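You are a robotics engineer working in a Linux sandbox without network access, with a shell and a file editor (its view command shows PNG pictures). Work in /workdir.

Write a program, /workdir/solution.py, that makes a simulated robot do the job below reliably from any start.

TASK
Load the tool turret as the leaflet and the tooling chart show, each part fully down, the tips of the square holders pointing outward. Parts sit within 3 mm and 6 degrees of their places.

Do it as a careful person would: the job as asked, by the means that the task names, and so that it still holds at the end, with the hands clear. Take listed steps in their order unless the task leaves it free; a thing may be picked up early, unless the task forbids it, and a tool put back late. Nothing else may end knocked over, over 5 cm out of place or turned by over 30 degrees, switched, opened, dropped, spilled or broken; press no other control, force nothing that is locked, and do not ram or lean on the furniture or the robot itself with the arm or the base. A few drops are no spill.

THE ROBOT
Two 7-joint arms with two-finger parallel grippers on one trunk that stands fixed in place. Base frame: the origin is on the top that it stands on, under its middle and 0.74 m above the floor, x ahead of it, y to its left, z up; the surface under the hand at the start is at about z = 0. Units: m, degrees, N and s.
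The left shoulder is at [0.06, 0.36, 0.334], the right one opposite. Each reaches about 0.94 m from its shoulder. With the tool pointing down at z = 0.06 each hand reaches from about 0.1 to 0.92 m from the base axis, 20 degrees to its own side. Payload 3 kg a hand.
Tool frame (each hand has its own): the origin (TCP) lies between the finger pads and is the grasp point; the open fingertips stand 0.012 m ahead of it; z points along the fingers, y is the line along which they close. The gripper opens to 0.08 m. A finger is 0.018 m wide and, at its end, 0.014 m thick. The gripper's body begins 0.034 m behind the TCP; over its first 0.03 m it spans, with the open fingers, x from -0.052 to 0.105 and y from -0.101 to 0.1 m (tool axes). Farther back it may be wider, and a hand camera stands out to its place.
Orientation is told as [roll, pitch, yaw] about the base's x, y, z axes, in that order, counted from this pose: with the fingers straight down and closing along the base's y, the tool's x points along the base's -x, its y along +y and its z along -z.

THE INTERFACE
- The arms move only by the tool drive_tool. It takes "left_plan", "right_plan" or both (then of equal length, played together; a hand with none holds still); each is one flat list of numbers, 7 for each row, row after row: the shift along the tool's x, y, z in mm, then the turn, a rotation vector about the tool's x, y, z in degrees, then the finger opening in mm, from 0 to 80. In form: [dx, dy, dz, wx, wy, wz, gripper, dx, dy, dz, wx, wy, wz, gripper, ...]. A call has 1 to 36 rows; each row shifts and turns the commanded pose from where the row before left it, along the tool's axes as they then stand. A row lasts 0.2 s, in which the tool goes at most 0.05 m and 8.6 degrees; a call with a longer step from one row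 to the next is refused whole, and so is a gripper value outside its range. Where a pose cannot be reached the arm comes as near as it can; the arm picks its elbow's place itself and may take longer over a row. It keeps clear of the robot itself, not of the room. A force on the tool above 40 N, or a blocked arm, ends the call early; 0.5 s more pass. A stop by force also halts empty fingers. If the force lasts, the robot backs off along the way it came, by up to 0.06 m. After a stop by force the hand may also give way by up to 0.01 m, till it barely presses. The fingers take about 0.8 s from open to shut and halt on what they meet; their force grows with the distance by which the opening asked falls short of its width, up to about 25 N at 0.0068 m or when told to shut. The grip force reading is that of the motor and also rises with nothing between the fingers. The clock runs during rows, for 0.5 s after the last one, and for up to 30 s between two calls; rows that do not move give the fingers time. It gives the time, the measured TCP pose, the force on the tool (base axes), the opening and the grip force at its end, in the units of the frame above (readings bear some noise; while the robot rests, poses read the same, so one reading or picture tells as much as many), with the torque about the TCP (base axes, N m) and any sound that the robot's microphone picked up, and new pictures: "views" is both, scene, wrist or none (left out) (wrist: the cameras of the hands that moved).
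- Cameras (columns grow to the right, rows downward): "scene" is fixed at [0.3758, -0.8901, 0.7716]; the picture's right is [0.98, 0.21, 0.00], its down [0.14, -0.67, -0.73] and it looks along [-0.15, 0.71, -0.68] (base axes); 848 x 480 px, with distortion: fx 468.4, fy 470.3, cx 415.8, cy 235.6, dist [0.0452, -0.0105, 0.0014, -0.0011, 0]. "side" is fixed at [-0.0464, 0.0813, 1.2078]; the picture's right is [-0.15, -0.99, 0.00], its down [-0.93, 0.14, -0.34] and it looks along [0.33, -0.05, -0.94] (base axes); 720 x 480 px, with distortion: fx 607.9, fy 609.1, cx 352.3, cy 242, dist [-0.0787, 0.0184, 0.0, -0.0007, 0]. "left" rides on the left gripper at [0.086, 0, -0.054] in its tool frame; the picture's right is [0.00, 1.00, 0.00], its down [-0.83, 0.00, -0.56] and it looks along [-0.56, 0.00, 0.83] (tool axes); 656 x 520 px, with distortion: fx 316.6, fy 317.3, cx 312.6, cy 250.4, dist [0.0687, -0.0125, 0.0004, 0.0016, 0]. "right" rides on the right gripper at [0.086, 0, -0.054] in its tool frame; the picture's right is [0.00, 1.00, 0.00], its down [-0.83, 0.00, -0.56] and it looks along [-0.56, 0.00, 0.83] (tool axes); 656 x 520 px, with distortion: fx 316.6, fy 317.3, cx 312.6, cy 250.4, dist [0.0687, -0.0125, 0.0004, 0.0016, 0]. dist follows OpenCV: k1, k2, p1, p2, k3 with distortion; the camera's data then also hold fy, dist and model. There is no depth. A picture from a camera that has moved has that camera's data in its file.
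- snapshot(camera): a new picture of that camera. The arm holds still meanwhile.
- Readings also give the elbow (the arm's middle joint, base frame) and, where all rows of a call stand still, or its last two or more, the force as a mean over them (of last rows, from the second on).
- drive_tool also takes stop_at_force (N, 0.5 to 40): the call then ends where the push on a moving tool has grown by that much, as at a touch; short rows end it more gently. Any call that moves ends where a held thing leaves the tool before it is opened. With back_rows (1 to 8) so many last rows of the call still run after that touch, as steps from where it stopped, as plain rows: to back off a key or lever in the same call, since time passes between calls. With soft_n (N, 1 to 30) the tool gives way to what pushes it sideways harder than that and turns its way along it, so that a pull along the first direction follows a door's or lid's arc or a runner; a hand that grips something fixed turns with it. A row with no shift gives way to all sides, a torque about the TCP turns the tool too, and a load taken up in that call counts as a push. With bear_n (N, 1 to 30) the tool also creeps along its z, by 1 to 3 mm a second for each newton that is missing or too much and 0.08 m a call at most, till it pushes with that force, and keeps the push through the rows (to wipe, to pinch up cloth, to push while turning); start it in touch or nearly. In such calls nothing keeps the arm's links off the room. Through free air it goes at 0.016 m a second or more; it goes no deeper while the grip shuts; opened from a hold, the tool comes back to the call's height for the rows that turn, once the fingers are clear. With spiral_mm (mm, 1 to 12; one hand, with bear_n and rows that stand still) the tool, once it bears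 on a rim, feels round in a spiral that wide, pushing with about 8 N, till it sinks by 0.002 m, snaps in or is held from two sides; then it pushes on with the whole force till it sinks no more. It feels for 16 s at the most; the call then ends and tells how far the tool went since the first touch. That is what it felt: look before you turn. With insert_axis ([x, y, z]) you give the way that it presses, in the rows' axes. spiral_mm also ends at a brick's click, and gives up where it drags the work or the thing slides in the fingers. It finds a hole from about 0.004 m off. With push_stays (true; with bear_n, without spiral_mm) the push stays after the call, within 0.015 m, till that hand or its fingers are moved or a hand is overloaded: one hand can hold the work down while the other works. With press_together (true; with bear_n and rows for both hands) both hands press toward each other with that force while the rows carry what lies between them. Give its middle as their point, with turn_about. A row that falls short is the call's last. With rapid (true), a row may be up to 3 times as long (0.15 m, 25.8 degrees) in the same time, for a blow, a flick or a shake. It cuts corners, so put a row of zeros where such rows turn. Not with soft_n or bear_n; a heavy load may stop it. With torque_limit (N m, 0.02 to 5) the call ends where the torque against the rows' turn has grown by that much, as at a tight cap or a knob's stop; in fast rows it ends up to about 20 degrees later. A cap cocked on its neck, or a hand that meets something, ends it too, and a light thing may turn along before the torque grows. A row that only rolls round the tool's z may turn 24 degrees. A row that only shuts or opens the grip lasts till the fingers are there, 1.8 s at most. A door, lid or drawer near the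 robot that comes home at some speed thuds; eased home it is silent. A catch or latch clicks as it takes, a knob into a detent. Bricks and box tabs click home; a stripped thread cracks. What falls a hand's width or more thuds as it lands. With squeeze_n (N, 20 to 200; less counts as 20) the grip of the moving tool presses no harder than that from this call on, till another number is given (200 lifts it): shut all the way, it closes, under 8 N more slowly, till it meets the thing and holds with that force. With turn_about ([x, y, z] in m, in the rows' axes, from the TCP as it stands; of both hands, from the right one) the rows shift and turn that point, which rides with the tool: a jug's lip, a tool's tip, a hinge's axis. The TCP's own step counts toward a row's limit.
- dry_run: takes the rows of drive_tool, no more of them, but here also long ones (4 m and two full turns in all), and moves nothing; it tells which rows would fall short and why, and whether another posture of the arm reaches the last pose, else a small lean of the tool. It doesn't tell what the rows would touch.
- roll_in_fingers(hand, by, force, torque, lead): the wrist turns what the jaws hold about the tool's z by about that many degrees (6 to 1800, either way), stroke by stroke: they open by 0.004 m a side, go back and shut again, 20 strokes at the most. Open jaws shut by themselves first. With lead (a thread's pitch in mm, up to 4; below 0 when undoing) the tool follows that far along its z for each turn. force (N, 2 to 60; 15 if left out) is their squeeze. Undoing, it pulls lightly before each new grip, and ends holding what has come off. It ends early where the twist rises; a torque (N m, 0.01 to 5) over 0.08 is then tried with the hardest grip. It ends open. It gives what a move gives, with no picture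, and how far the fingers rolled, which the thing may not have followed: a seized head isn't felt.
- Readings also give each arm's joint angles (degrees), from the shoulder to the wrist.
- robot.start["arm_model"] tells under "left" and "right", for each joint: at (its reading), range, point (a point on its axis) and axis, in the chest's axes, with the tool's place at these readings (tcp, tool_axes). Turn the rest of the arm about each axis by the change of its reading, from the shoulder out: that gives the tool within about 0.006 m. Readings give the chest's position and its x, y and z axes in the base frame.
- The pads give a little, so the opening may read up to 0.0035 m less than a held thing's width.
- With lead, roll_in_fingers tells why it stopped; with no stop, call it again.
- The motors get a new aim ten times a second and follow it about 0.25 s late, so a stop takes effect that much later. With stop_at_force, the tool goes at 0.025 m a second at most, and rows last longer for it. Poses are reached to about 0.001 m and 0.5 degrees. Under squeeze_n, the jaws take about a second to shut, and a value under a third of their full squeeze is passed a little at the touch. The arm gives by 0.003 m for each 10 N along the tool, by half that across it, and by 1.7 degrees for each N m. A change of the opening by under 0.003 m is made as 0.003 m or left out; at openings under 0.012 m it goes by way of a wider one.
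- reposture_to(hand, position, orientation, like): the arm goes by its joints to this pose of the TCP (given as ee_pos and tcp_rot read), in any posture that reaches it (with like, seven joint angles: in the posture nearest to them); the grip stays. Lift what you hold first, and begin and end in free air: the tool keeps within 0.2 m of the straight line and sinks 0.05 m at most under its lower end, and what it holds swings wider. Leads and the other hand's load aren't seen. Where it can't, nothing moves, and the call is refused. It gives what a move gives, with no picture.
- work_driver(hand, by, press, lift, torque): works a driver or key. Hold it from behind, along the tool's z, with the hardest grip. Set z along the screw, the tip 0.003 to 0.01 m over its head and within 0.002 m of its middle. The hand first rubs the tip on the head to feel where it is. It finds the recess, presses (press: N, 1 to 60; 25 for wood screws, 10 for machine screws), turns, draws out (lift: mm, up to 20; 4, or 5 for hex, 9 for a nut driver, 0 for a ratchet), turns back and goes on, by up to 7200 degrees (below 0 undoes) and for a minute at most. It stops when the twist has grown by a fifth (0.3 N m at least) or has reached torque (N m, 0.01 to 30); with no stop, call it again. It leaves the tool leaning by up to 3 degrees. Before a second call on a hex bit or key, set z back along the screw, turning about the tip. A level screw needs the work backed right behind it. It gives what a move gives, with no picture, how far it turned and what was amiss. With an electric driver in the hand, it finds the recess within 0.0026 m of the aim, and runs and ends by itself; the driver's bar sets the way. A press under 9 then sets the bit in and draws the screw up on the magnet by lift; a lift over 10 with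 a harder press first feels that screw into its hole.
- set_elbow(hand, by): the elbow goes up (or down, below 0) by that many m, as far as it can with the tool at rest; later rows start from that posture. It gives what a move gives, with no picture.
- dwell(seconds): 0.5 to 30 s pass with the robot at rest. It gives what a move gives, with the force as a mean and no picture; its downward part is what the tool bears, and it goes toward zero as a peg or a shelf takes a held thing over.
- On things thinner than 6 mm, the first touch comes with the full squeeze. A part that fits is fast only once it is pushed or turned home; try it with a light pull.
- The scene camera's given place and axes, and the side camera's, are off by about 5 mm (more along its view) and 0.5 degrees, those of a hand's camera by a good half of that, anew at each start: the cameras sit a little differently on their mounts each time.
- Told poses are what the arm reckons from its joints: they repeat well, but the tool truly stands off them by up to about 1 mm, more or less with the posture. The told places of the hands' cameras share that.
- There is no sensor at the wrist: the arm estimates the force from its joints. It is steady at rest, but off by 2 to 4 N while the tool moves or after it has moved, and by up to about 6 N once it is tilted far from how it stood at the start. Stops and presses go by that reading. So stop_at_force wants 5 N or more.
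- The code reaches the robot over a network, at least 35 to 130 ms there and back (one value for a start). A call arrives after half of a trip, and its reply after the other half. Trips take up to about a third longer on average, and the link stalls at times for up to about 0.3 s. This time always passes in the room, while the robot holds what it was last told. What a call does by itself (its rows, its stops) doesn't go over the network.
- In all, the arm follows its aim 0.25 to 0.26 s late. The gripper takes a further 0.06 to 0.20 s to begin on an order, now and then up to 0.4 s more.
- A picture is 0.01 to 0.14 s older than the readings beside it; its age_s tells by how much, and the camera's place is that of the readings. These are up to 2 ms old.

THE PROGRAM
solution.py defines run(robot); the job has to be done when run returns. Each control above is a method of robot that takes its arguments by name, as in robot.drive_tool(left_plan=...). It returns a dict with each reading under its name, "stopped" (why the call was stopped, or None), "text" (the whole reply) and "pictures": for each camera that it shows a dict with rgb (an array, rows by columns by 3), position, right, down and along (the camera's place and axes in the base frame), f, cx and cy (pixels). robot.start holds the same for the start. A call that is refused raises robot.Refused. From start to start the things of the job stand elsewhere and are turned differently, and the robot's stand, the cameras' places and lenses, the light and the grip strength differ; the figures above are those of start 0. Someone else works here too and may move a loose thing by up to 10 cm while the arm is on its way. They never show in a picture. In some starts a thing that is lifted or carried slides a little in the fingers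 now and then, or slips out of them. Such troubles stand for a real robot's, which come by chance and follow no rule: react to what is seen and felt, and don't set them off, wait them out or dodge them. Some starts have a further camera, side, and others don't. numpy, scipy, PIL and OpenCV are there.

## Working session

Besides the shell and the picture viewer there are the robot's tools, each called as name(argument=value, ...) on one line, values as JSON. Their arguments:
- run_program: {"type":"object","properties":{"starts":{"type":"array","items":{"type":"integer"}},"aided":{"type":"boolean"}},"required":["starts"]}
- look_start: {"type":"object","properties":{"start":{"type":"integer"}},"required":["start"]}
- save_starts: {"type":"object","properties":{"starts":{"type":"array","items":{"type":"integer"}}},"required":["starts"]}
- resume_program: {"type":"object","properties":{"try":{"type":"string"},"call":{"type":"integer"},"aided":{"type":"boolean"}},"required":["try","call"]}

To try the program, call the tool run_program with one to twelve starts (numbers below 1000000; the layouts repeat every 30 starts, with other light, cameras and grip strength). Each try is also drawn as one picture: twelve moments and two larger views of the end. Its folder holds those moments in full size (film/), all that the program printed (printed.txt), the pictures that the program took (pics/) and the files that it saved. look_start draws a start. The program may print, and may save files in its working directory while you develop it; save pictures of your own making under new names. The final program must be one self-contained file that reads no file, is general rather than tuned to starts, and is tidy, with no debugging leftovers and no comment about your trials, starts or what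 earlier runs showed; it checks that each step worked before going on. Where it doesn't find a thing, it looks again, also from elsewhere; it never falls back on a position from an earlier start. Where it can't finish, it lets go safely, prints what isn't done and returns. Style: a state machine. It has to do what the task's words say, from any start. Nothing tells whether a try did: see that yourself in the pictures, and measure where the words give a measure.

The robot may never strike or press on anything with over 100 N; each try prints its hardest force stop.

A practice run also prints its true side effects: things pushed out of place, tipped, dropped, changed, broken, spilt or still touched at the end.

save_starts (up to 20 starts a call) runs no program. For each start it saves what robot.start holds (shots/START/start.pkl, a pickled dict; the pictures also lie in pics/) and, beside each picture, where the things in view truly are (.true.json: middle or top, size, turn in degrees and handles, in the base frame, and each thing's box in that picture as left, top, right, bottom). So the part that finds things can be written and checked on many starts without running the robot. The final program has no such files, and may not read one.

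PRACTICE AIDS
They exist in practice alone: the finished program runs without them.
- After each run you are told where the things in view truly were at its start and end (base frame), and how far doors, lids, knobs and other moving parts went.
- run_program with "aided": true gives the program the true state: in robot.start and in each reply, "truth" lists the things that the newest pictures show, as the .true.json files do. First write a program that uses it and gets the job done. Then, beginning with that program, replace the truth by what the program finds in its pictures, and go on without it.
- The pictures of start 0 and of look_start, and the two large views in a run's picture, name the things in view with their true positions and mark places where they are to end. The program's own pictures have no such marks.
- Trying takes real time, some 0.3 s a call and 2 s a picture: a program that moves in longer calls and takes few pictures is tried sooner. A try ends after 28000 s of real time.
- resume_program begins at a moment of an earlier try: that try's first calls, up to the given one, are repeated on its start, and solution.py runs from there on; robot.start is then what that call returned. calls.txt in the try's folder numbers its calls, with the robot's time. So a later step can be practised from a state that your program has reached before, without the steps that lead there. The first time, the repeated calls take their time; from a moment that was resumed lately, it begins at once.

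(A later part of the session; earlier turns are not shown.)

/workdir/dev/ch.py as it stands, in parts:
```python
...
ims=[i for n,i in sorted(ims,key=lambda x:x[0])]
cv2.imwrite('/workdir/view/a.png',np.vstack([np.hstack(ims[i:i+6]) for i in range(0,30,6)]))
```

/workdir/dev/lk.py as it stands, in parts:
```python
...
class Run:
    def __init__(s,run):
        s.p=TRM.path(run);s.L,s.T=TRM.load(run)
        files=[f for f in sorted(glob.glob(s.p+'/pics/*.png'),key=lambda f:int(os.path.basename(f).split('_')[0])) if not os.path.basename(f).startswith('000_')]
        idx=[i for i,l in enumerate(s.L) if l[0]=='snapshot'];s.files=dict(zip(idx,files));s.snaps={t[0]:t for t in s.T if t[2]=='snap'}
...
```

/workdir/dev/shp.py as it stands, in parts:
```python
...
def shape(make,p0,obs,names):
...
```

run_program(starts=[200,201,202,203,204,205,206,207,208,209])

```text
start 200: the program ran to its end; ended at 604 s after 383 calls; force stops 0; side effects: none; picture: runs/026_start200/film.png
truly, at the start (base frame, m): round tool holder middle [0.445, 0.023, 0.034], turned 37.0 degrees; round tool holder middle [0.424, 0.114, 0.034], turned -18.0 degrees; round tool holder middle [0.258, -0.222, 0.034], turned 148.0 degrees; round tool holder middle [0.176, -0.012, 0.034], turned 155.0 degrees; square tool holder middle [0.175, 0.091, 0.033], turned -85.0 degrees; square tool holder middle [0.456, -0.446, 0.033], turned -175.0 degrees; blanking stopper middle [0.444, 0.251, 0.022], turned 27.0 degrees; blanking stopper middle [0.213, -0.16, 0.022], turned -88.0 degrees; reducing sleeve middle [0.193, 0.34, 0.019], turned -56.0 degrees; reducing sleeve middle [0.425, -0.57, 0.019], turned 27.0 degrees; twist drill middle [0.335, 0.329, 0.062], turned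 -88.0 degrees; reamer middle [0.227, -0.499, 0.049], turned -83.0 degrees; boring bar middle [0.39, 0.331, 0.05], turned -88.0 degrees; stock stop middle [0.43, -0.253, 0.034], turned 12.0 degrees; leaflet middle [0.607, -0.047, 0.133], turned -95.0 degrees; tooling chart middle [0.616, -0.486, 0.133], turned -92.0 degrees
truly, at the end (base frame, m): round tool holder middle [0.401, -0.161, 0.058], turned 129.0 degrees; round tool holder middle [0.279, -0.161, 0.058], turned -90.0 degrees; round tool holder middle [0.34, -0.014, 0.058], turned 174.0 degrees; round tool holder middle [0.426, -0.1, 0.058], turned -156.0 degrees; square tool holder middle [0.409, -0.03, 0.057], turned 45.0 degrees; square tool holder middle [0.241, -0.1, 0.057], turned -180.0 degrees; blanking stopper middle [0.34, -0.186, 0.058], turned 30.0 degrees; blanking stopper middle [0.279, -0.039, 0.058], turned 14.0 degrees; reducing sleeve middle [0.426, -0.1, 0.085], turned -56.0 degrees; reducing sleeve middle [0.279, -0.161, 0.085], turned 71.0 degrees; twist drill middle [0.279, -0.162, 0.122], turned 87.0 degrees; reamer middle [0.426, -0.1, 0.109], turned -6.0 degrees; boring bar middle [0.401, -0.161, 0.11], turned -71.0 degrees; stock stop middle [0.34, -0.014, 0.098], turned -17.0 degrees
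The turret is loaded.

start 201: the program ran to its end; ended at 857 s after 493 calls; force stops 0; side effects: none; picture: runs/026_start201/film.png
truly, at the start (base frame, m): round tool holder middle [0.093, 0.585, 0.034], turned -49.0 degrees; round tool holder middle [0.442, 0.484, 0.034], turned 114.0 degrees; round tool holder middle [0.12, -0.142, 0.034], turned -156.0 degrees; round tool holder middle [0.416, -0.062, 0.034], turned 168.0 degrees; square tool holder middle [0.324, 0.345, 0.033], turned 171.0 degrees; square tool holder middle [0.152, -0.011, 0.033], turned 26.0 degrees; blanking stopper middle [0.233, 0.289, 0.022], turned -1.0 degrees; blanking stopper middle [0.212, 0.072, 0.022], turned -7.0 degrees; reducing sleeve middle [0.226, 0.625, 0.019], turned -44.0 degrees; reducing sleeve middle [0.319, -0.268, 0.019], turned -121.0 degrees; twist drill middle [0.411, 0.614, 0.062], turned -111.0 degrees; reamer middle [0.327, -0.19, 0.049], turned -91.0 degrees; boring bar middle [0.462, 0.594, 0.05], turned -111.0 degrees; stock stop middle [0.434, 0.069, 0.034], turned -162.0 degrees; leaflet middle [0.626, 0.233, 0.133], turned -86.0 degrees; tooling chart middle [0.578, -0.266, 0.133], turned -83.0 degrees
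truly, at the end (base frame, m): round tool holder middle [0.426, 0.2, 0.058], turned -137.0 degrees; round tool holder middle [0.34, 0.286, 0.058], turned -54.0 degrees; round tool holder middle [0.401, 0.139, 0.058], turned 174.0 degrees; round tool holder middle [0.279, 0.139, 0.058], turned -158.0 degrees; square tool holder middle [0.41, 0.269, 0.057], turned 45.0 degrees; square tool holder middle [0.242, 0.2, 0.057], turned 180.0 degrees; blanking stopper middle [0.279, 0.261, 0.058], turned 55.0 degrees; blanking stopper middle [0.34, 0.114, 0.058], turned 18.0 degrees; reducing sleeve middle [0.28, 0.139, 0.085], turned -148.0 degrees; reducing sleeve middle [0.426, 0.2, 0.085], turned 131.0 degrees; twist drill middle [0.28, 0.139, 0.122], turned -162.0 degrees; reamer middle [0.426, 0.2, 0.109], turned 124.0 degrees; boring bar middle [0.401, 0.139, 0.11], turned 101.0 degrees; stock stop middle [0.34, 0.286, 0.098], turned -99.0 degrees
approach: a round holder is not where it was
lift: the sleeve slipped out
The turret is loaded.

start 202: the program ran to its end; ended at 745 s after 434 calls; force stops 0; side effects: none; picture: runs/026_start202/film.png
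truly, at the start (base frame, m): round tool holder middle [0.254, 0.038, 0.034], turned 67.0 degrees; round tool holder middle [0.438, 0.006, 0.034], turned -41.0 degrees; round tool holder middle [0.237, -0.21, 0.034], turned 120.0 degrees; round tool holder middle [0.126, -0.089, 0.034], turned -163.0 degrees; square tool holder middle [0.422, 0.111, 0.033], turned -48.0 degrees; square tool holder middle [0.449, -0.569, 0.033], turned 139.0 degrees; blanking stopper middle [0.174, 0.219, 0.022], turned -40.0 degrees; blanking stopper middle [0.364, -0.265, 0.016], turned 162.0 degrees; reducing sleeve middle [0.464, 0.377, 0.019], turned 171.0 degrees; reducing sleeve middle [0.316, -0.527, 0.02], turned 99.0 degrees; twist drill middle [0.339, 0.327, 0.062], turned -91.0 degrees; reamer middle [0.312, -0.488, 0.049], turned -91.0 degrees; boring bar middle [0.394, 0.327, 0.05], turned -91.0 degrees; stock stop middle [0.079, -0.471, 0.034], turned -79.0 degrees; tooling chart middle [0.64, -0.53, 0.133], turned -97.0 degrees; leaflet middle [0.626, -0.081, 0.133], turned -83.0 degrees
truly, at the end (base frame, m): round tool holder middle [0.4, -0.161, 0.058], turned 96.0 degrees; round tool holder middle [0.34, -0.014, 0.058], turned 10.0 degrees; round tool holder middle [0.426, -0.1, 0.058], turned -122.0 degrees; round tool holder middle [0.279, -0.16, 0.058], turned -61.0 degrees; square tool holder middle [0.241, -0.1, 0.057], turned -180.0 degrees; square tool holder middle [0.409, -0.031, 0.057], turned 45.0 degrees; blanking stopper middle [0.34, -0.186, 0.058], turned 124.0 degrees; blanking stopper middle [0.279, -0.039, 0.058], turned 140.0 degrees; reducing sleeve middle [0.279, -0.161, 0.085], turned 82.0 degrees; reducing sleeve middle [0.426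, -0.1, 0.085], turned 170.0 degrees; twist drill middle [0.279, -0.161, 0.122], turned 6.0 degrees; reamer middle [0.426, -0.1, 0.109], turned -20.0 degrees; boring bar middle [0.4, -0.161, 0.11], turned -76.0 degrees; stock stop middle [0.339, -0.014, 0.098], turned 53.0 degrees
The turret is loaded.

start 203: the program ran to its end; ended at 983 s after 540 calls; force stops 0; side effects: none; picture: runs/026_start203/film.png
truly, at the start (base frame, m): round tool holder middle [0.366, 0.172, 0.034], turned -17.0 degrees; round tool holder middle [0.276, 0.528, 0.034], turned 49.0 degrees; round tool holder middle [0.159, -0.107, 0.034], turned -14.0 degrees; round tool holder middle [0.003, -0.185, 0.034], turned -180.0 degrees; square tool holder middle [0.087, 0.083, 0.033], turned -145.0 degrees; square tool holder middle [0.391, -0.282, 0.033], turned -76.0 degrees; blanking stopper middle [0.293, 0.193, 0.023], turned -161.0 degrees; blanking stopper middle [0.154, -0.468, 0.022], turned -160.0 degrees; reducing sleeve middle [0.19, 0.497, 0.019], turned 2.0 degrees; reducing sleeve middle [0.22, -0.135, 0.019], turned 160.0 degrees; twist drill middle [0.326, 0.42, 0.062], turned -89.0 degrees; reamer middle [0.269, -0.389, 0.049], turned -93.0 degrees; boring bar middle [0.381, 0.421, 0.05], turned -89.0 degrees; stock stop middle [0.323, -0.488, 0.034], turned -164.0 degrees; leaflet middle [0.53, 0.047, 0.133], turned -86.0 degrees; tooling chart middle [0.603, -0.418, 0.133], turned -86.0 degrees
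truly, at the end (base frame, m): round tool holder middle [0.229, -0.06, 0.058], turned -77.0 degrees; round tool holder middle [0.29, 0.086, 0.058], turned 24.0 degrees; round tool holder middle [0.35, -0.061, 0.058], turned 38.0 degrees; round tool holder middle [0.376, 0.0, 0.058], turned 117.0 degrees; square tool holder middle [0.359, 0.069, 0.057], turned 46.0 degrees; square tool holder middle [0.192, 0.0, 0.057], turned -180.0 degrees; blanking stopper middle [0.29, -0.086, 0.058], turned -20.0 degrees; blanking stopper middle [0.229, 0.061, 0.058], turned 19.0 degrees; reducing sleeve middle [0.376, 0.0, 0.085], turned -70.0 degrees; reducing sleeve middle [0.229, -0.061, 0.085], turned -119.0 degrees; twist drill middle [0.23, -0.061, 0.122], turned -133.0 degrees; reamer middle [0.376, 0.0, 0.109], turned -77.0 degrees; boring bar middle [0.35, -0.061, 0.11], turned -77.0 degrees; stock stop middle [0.289, 0.086, 0.098], turned 24.0 degrees
approach: a round holder is not where it was
carry: the right arm was stopped (stopped (right hand): the held thing left the tool; the commanded pose is now the measured one)
The turret is loaded.

start 204: the program ran to its end; ended at 692 s after 399 calls; force stops 0; side effects: none; picture: runs/026_start204/film.png
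truly, at the start (base frame, m): round tool holder middle [0.195, 0.048, 0.034], turned 110.0 degrees; round tool holder middle [0.402, 0.059, 0.034], turned 6.0 degrees; round tool holder middle [0.195, -0.159, 0.034], turned 69.0 degrees; round tool holder middle [0.464, -0.234, 0.034], turned 86.0 degrees; square tool holder middle [0.116, -0.058, 0.033], turned -113.0 degrees; square tool holder middle [0.196, -0.236, 0.033], turned -22.0 degrees; blanking stopper middle [0.167, 0.244, 0.022], turned -60.0 degrees; blanking stopper middle [0.371, -0.566, 0.022], turned 123.0 degrees; reducing sleeve middle [0.458, 0.377, 0.019], turned -24.0 degrees; reducing sleeve middle [0.216, -0.561, 0.019], turned -13.0 degrees; twist drill middle [0.318, 0.291, 0.062], turned -90.0 degrees; reamer middle [0.336, -0.491, 0.049], turned -85.0 degrees; boring bar middle [0.373, 0.29, 0.05], turned -90.0 degrees; stock stop middle [0.178, -0.425, 0.034], turned 150.0 degrees; leaflet middle [0.607, -0.086, 0.133], turned -92.0 degrees; tooling chart middle [0.593, -0.55, 0.133], turned -84.0 degrees
truly, at the end (base frame, m): round tool holder middle [0.34, -0.014, 0.058], turned 8.0 degrees; round tool holder middle [0.279, -0.161, 0.058], turned -35.0 degrees; round tool holder middle [0.426, -0.1, 0.058], turned 29.0 degrees; round tool holder middle [0.401, -0.161, 0.058], turned 58.0 degrees; square tool holder middle [0.41, -0.031, 0.057], turned 45.0 degrees; square tool holder middle [0.242, -0.1, 0.057], turned 180.0 degrees; blanking stopper middle [0.34, -0.186, 0.058], turned 74.0 degrees; blanking stopper middle [0.279, -0.039, 0.058], turned 124.0 degrees; reducing sleeve middle [0.279, -0.161, 0.085], turned -130.0 degrees; reducing sleeve middle [0.425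, -0.1, 0.085], turned -12.0 degrees; twist drill middle [0.279, -0.161, 0.122], turned 22.0 degrees; reamer middle [0.425, -0.1, 0.109], turned -50.0 degrees; boring bar middle [0.401, -0.161, 0.11], turned -62.0 degrees; stock stop middle [0.34, -0.015, 0.098], turned -100.0 degrees
The turret is loaded.

start 205: the program ran to its end; ended at 742 s after 432 calls; force stops 0; side effects: none; picture: runs/026_start205/film.png
truly, at the start (base frame, m): round tool holder middle [0.149, 0.072, 0.034], turned 133.0 degrees; round tool holder middle [0.186, 0.173, 0.034], turned 55.0 degrees; round tool holder middle [0.152, -0.005, 0.034], turned -70.0 degrees; round tool holder middle [0.219, -0.08, 0.034], turned 90.0 degrees; square tool holder middle [0.422, 0.334, 0.033], turned -66.0 degrees; square tool holder middle [0.419, -0.447, 0.033], turned -160.0 degrees; blanking stopper middle [0.369, 0.254, 0.022], turned 42.0 degrees; blanking stopper middle [0.153, -0.096, 0.016], turned -141.0 degrees; reducing sleeve middle [0.45, 0.474, 0.019], turned 120.0 degrees; reducing sleeve middle [0.376, -0.199, 0.019], turned 4.0 degrees; twist drill middle [0.27, 0.5, 0.062], turned -63.0 degrees; reamer middle [0.261, -0.364, 0.049], turned -90.0 degrees; boring bar middle [0.319, 0.525, 0.05], turned -63.0 degrees; stock stop middle [0.422, -0.083, 0.034], turned 16.0 degrees; leaflet middle [0.601, 0.075, 0.133], turned -91.0 degrees; tool stand middle [0.27, 0.5, 0.016], turned -63.0 degrees
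truly, at the end (base frame, m): round tool holder middle [0.229, -0.011, 0.058], turned 87.0 degrees; round tool holder middle [0.35, -0.011, 0.058], turned 53.0 degrees; round tool holder middle [0.376, 0.05, 0.058], turned -106.0 degrees; round tool holder middle [0.29, 0.136, 0.058], turned 126.0 degrees; square tool holder middle [0.192, 0.05, 0.057], turned 180.0 degrees; square tool holder middle [0.36, 0.119, 0.057], turned 45.0 degrees; blanking stopper middle [0.29, -0.036, 0.058], turned -91.0 degrees; blanking stopper middle [0.229, 0.111, 0.058], turned -27.0 degrees; reducing sleeve middle [0.23, -0.011, 0.085], turned 94.0 degrees; reducing sleeve middle [0.375, 0.05, 0.085], turned 58.0 degrees; twist drill middle [0.23, -0.011, 0.122], turned -127.0 degrees; reamer middle [0.375, 0.05, 0.109], turned -96.0 degrees; boring bar middle [0.35, -0.01, 0.11], turned -113.0 degrees; stock stop middle [0.29, 0.136, 0.098], turned 3.0 degrees
The turret is loaded.

start 206: the program ran to its end; ended at 774 s after 462 calls; force stops 0; side effects: none; picture: runs/026_start206/film.png
truly, at the start (base frame, m): round tool holder middle [0.179, 0.259, 0.034], turned -172.0 degrees; round tool holder middle [0.092, 0.074, 0.034], turned -60.0 degrees; round tool holder middle [0.214, -0.305, 0.034], turned 176.0 degrees; round tool holder middle [0.382, -0.384, 0.034], turned 147.0 degrees; square tool holder middle [0.08, -0.124, 0.033], turned 75.0 degrees; square tool holder middle [0.463, -0.4, 0.033], turned 0.0 degrees; blanking stopper middle [0.171, -0.087, 0.022], turned 160.0 degrees; blanking stopper middle [0.469, -0.53, 0.022], turned -49.0 degrees; reducing sleeve middle [0.127, 0.186, 0.019], turned -155.0 degrees; reducing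 sleeve middle [0.194, -0.251, 0.019], turned -103.0 degrees; twist drill middle [0.39, 0.232, 0.062], turned -112.0 degrees; reamer middle [0.344, -0.602, 0.049], turned -95.0 degrees; boring bar middle [0.441, 0.212, 0.05], turned -112.0 degrees; stock stop middle [0.158, -0.572, 0.034], turned -11.0 degrees; leaflet middle [0.575, -0.094, 0.133], turned -89.0 degrees; holder stand middle [0.295, -0.475, 0.019], turned -90.0 degrees
truly, at the end (base frame, m): round tool holder middle [0.426, -0.2, 0.058], turned -166.0 degrees; round tool holder middle [0.28, -0.261, 0.058], turned -102.0 degrees; round tool holder middle [0.34, -0.114, 0.058], turned -106.0 degrees; round tool holder middle [0.401, -0.261, 0.058], turned 128.0 degrees; square tool holder middle [0.242, -0.2, 0.057], turned -180.0 degrees; square tool holder middle [0.409, -0.131, 0.057], turned 45.0 degrees; blanking stopper middle [0.34, -0.286, 0.058], turned -94.0 degrees; blanking stopper middle [0.279, -0.139, 0.058], turned -63.0 degrees; reducing sleeve middle [0.28, -0.261, 0.085], turned -126.0 degrees; reducing sleeve middle [0.426, -0.2, 0.085], turned -31.0 degrees; twist drill middle [0.28, -0.261, 0.122], turned -106.0 degrees; reamer middle [0.426, -0.2, 0.109], turned -19.0 degrees; boring bar middle [0.401, -0.261, 0.11], turned 36.0 degrees; stock stop middle [0.34, -0.114, 0.098], turned 80.0 degrees; tool stand middle [0.344, -0.602, 0.016], turned -95.0 degrees
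The turret is loaded.

start 207: the program ran to its end; ended at 725 s after 424 calls; force stops 0; side effects: none; picture: runs/026_start207/film.png
truly, at the start (base frame, m): round tool holder middle [0.144, 0.203, 0.034], turned 150.0 degrees; round tool holder middle [0.458, 0.288, 0.034], turned -12.0 degrees; round tool holder middle [0.155, -0.217, 0.034], turned 54.0 degrees; round tool holder middle [0.215, -0.068, 0.034], turned 179.0 degrees; square tool holder middle [0.438, 0.196, 0.033], turned -43.0 degrees; square tool holder middle [0.365, -0.065, 0.02], turned -2.0 degrees; blanking stopper middle [0.212, 0.277, 0.022], turned 43.0 degrees; blanking stopper middle [0.167, -0.296, 0.022], turned -170.0 degrees; reducing sleeve middle [0.405, 0.4, 0.019], turned 175.0 degrees; reducing sleeve middle [0.171, -0.005, 0.019], turned -56.0 degrees; twist drill middle [0.296, 0.541, 0.062], turned -51.0 degrees; reamer middle [0.376, -0.343, 0.049], turned -113.0 degrees; boring bar middle [0.339, 0.576, 0.05], turned -51.0 degrees; stock stop middle [0.489, 0.026, 0.034], turned 124.0 degrees; leaflet middle [0.642, 0.102, 0.133], turned -93.0 degrees; tool stand middle [0.296, 0.541, 0.016], turned -51.0 degrees
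truly, at the end (base frame, m): round tool holder middle [0.279, 0.039, 0.058], turned -74.0 degrees; round tool holder middle [0.426, 0.1, 0.058], turned -68.0 degrees; round tool holder middle [0.401, 0.039, 0.058], turned -13.0 degrees; round tool holder middle [0.34, 0.186, 0.058], turned 169.0 degrees; square tool holder middle [0.242, 0.1, 0.057], turned 180.0 degrees; square tool holder middle [0.409, 0.169, 0.057], turned 45.0 degrees; blanking stopper middle [0.34, 0.014, 0.058], turned -33.0 degrees; blanking stopper middle [0.279, 0.161, 0.058], turned 146.0 degrees; reducing sleeve middle [0.279, 0.04, 0.085], turned 143.0 degrees; reducing sleeve middle [0.426, 0.099, 0.085], turned -136.0 degrees; twist drill middle [0.279, 0.04, 0.122], turned -118.0 degrees; reamer middle [0.426, 0.099, 0.109], turned -153.0 degrees; boring bar middle [0.401, 0.039, 0.11], turned -62.0 degrees; stock stop middle [0.34, 0.186, 0.098], turned 123.0 degrees; tool stand middle [0.296, 0.541, 0.016], turned -51.0 degrees
The turret is loaded.

start 208: the program ran to its end; ended at 933 s after 559 calls; force stops 0; side effects: none; picture: runs/026_start208/film.png
truly, at the start (base frame, m): round tool holder middle [0.177, 0.211, 0.034], turned -105.0 degrees; round tool holder middle [0.46, 0.301, 0.034], turned -15.0 degrees; round tool holder middle [0.213, 0.125, 0.034], turned 81.0 degrees; round tool holder middle [0.289, 0.03, 0.034], turned -70.0 degrees; square tool holder middle [0.292, 0.377, 0.033], turned -23.0 degrees; square tool holder middle [0.458, -0.132, 0.033], turned 119.0 degrees; blanking stopper middle [0.155, 0.581, 0.016], turned 72.0 degrees; blanking stopper middle [0.445, 0.029, 0.022], turned -62.0 degrees; reducing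 sleeve middle [0.096, 0.652, 0.019], turned -144.0 degrees; reducing sleeve middle [0.188, -0.213, 0.019], turned 136.0 degrees; twist drill middle [0.434, 0.624, 0.062], turned -109.0 degrees; reamer middle [0.315, -0.2, 0.049], turned -90.0 degrees; boring bar middle [0.486, 0.606, 0.05], turned -109.0 degrees; stock stop middle [0.462, -0.296, 0.034], turned 139.0 degrees; leaflet middle [0.656, 0.241, 0.133], turned -91.0 degrees; tooling chart middle [0.629, -0.202, 0.133], turned -99.0 degrees
truly, at the end (base frame, m): round tool holder middle [0.426, 0.2, 0.058], turned -159.0 degrees; round tool holder middle [0.279, 0.14, 0.058], turned -91.0 degrees; round tool holder middle [0.4, 0.139, 0.058], turned -15.0 degrees; round tool holder middle [0.34, 0.286, 0.058], turned -97.0 degrees; square tool holder middle [0.409, 0.269, 0.057], turned 45.0 degrees; square tool holder middle [0.242, 0.2, 0.057], turned -180.0 degrees; blanking stopper middle [0.279, 0.261, 0.058], turned 80.0 degrees; blanking stopper middle [0.34, 0.114, 0.058], turned -128.0 degrees; reducing sleeve middle [0.426, 0.2, 0.085], turned 109.0 degrees; reducing sleeve middle [0.279, 0.14, 0.085], turned 95.0 degrees; twist drill middle [0.279, 0.14, 0.122], turned -151.0 degrees; reamer middle [0.426, 0.2, 0.109], turned 85.0 degrees; boring bar middle [0.401, 0.14, 0.11], turned -132.0 degrees; stock stop middle [0.34, 0.286, 0.098], turned 130.0 degrees
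lift: the round holder slipped out
grip: a round holder is not where it was
lift: the sleeve slipped out
The turret is loaded.

start 209: the program ran to its end; ended at 729 s after 446 calls; force stops 0; side effects: none; picture: runs/026_start209/film.png
truly, at the start (base frame, m): round tool holder middle [0.242, 0.044, 0.034], turned -55.0 degrees; round tool holder middle [0.426, 0.193, 0.034], turned 0.0 degrees; round tool holder middle [0.423, -0.424, 0.034], turned 131.0 degrees; round tool holder middle [0.064, -0.217, 0.034], turned -158.0 degrees; square tool holder middle [0.088, 0.151, 0.033], turned 159.0 degrees; square tool holder middle [0.154, -0.124, 0.033], turned -122.0 degrees; blanking stopper middle [0.187, 0.278, 0.022], turned -50.0 degrees; blanking stopper middle [0.446, -0.342, 0.022], turned 81.0 degrees; reducing sleeve middle [0.489, 0.218, 0.019], turned -68.0 degrees; reducing sleeve middle [0.242, -0.233, 0.019], turned 102.0 degrees; twist drill middle [0.321, 0.307, 0.062], turned -93.0 degrees; reamer middle [0.331, -0.497, 0.049], turned -88.0 degrees; boring bar middle [0.376, 0.305, 0.05], turned -93.0 degrees; stock stop middle [0.365, -0.585, 0.034], turned 76.0 degrees; tooling chart middle [0.61, -0.488, 0.133], turned -99.0 degrees; leaflet middle [0.625, 0.012, 0.133], turned -92.0 degrees
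truly, at the end (base frame, m): round tool holder middle [0.34, -0.014, 0.058], turned -41.0 degrees; round tool holder middle [0.4, -0.161, 0.058], turned 59.0 degrees; round tool holder middle [0.279, -0.161, 0.058], turned -169.0 degrees; round tool holder middle [0.426, -0.1, 0.058], turned 110.0 degrees; square tool holder middle [0.242, -0.1, 0.057], turned 180.0 degrees; square tool holder middle [0.409, -0.031, 0.057], turned 45.0 degrees; blanking stopper middle [0.34, -0.186, 0.058], turned -127.0 degrees; blanking stopper middle [0.279, -0.039, 0.058], turned 175.0 degrees; reducing sleeve middle [0.28, -0.16, 0.085], turned -117.0 degrees; reducing sleeve middle [0.426, -0.1, 0.085], turned 89.0 degrees; twist drill middle [0.28, -0.16, 0.122], turned -4.0 degrees; reamer middle [0.426, -0.1, 0.109], turned -70.0 degrees; boring bar middle [0.4, -0.161, 0.11], turned -101.0 degrees; stock stop middle [0.341, -0.014, 0.098], turned -72.0 degrees
carry: the right arm was stopped (stopped (right hand): the held thing left the tool; the commanded pose is now the measured one)
The turret is loaded.
```

View /workdir/runs/026_start208/film.png

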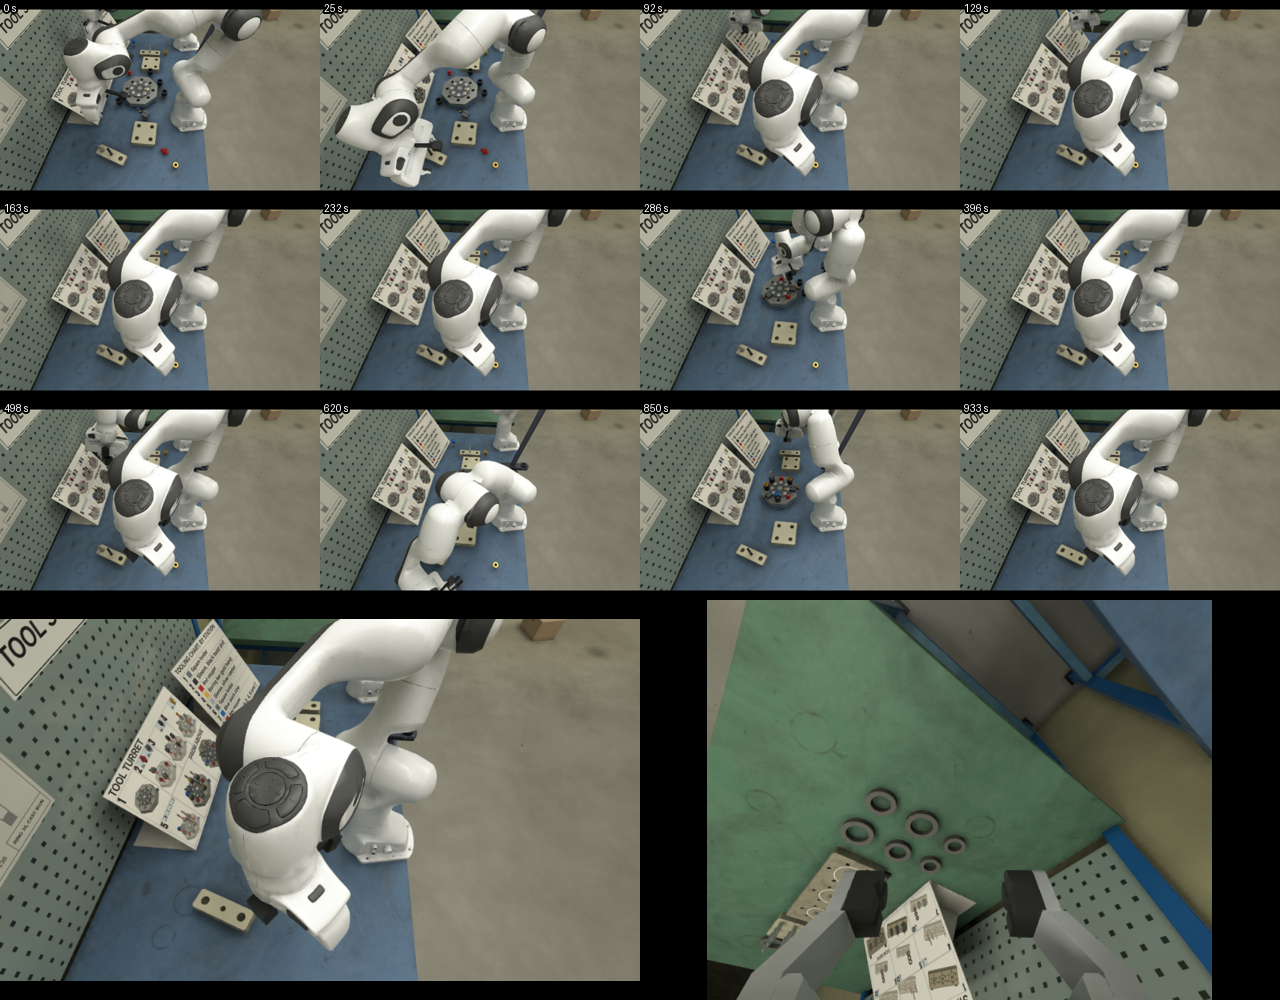

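```bash
cd /workdir; ls runs/026_start208 runs/026_start208/film; cat runs/026_start208/printed.txt; ls runs/026_start208/pics | wc -l; df -h . | tail -1
```

```text
runs/026_start208:
calls.txt
film
film.png
pics
printed.txt
solution.py

runs/026_start208/film:
00_0s.png
01_25s.png
02_92s.png
03_129s.png
04_163s.png
05_232s.png
06_286s.png
07_396s.png
08_498s.png
09_620s.png
10_850s.png
11_933s.png
lift: the round holder slipped out
grip: a round holder is not where it was
lift: the sleeve slipped out
The turret is loaded.
324
/dev/vda        252G  6.7G   75G   9% /
```

```bash
cd /workdir; ls runs/026_start208/pics | tail -16; cat > dev/ends.py <<'EOF'
import sys,glob,cv2,numpy as np
ims=[]
for d in sorted(glob.glob(f'/workdir/runs/{sys.argv[1]}_start*')):
    ps=sorted(glob.glob(d+'/pics/*.png'))
    im=cv2.imread(ps[-2]); h,w=im.shape[:2]
    im=cv2.resize(im[h//2-170:h//2+150,w//2-175:w//2+145],(380,380),interpolation=cv2.INTER_CUBIC)
    cv2.putText(im,d.split('start')[-1],(5,22),0,0.7,(0,255,255),2); ims.append(im)
while len(ims)%4: ims.append(ims[0]*0)
cv2.imwrite('/workdir/view/a.png',np.vstack([np.hstack(ims[i:i+4]) for i in range(0,len(ims),4)]))
EOF
python dev/ends.py 026
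```

```text
583_left.json
583_left.png
589_left.json
589_left.png
592_left.json
592_left.png
594_left.json
594_left.png
596_left.json
596_left.png
602_right.json
602_right.png
604_right.json
604_right.png
606_right.json
606_right.png
```

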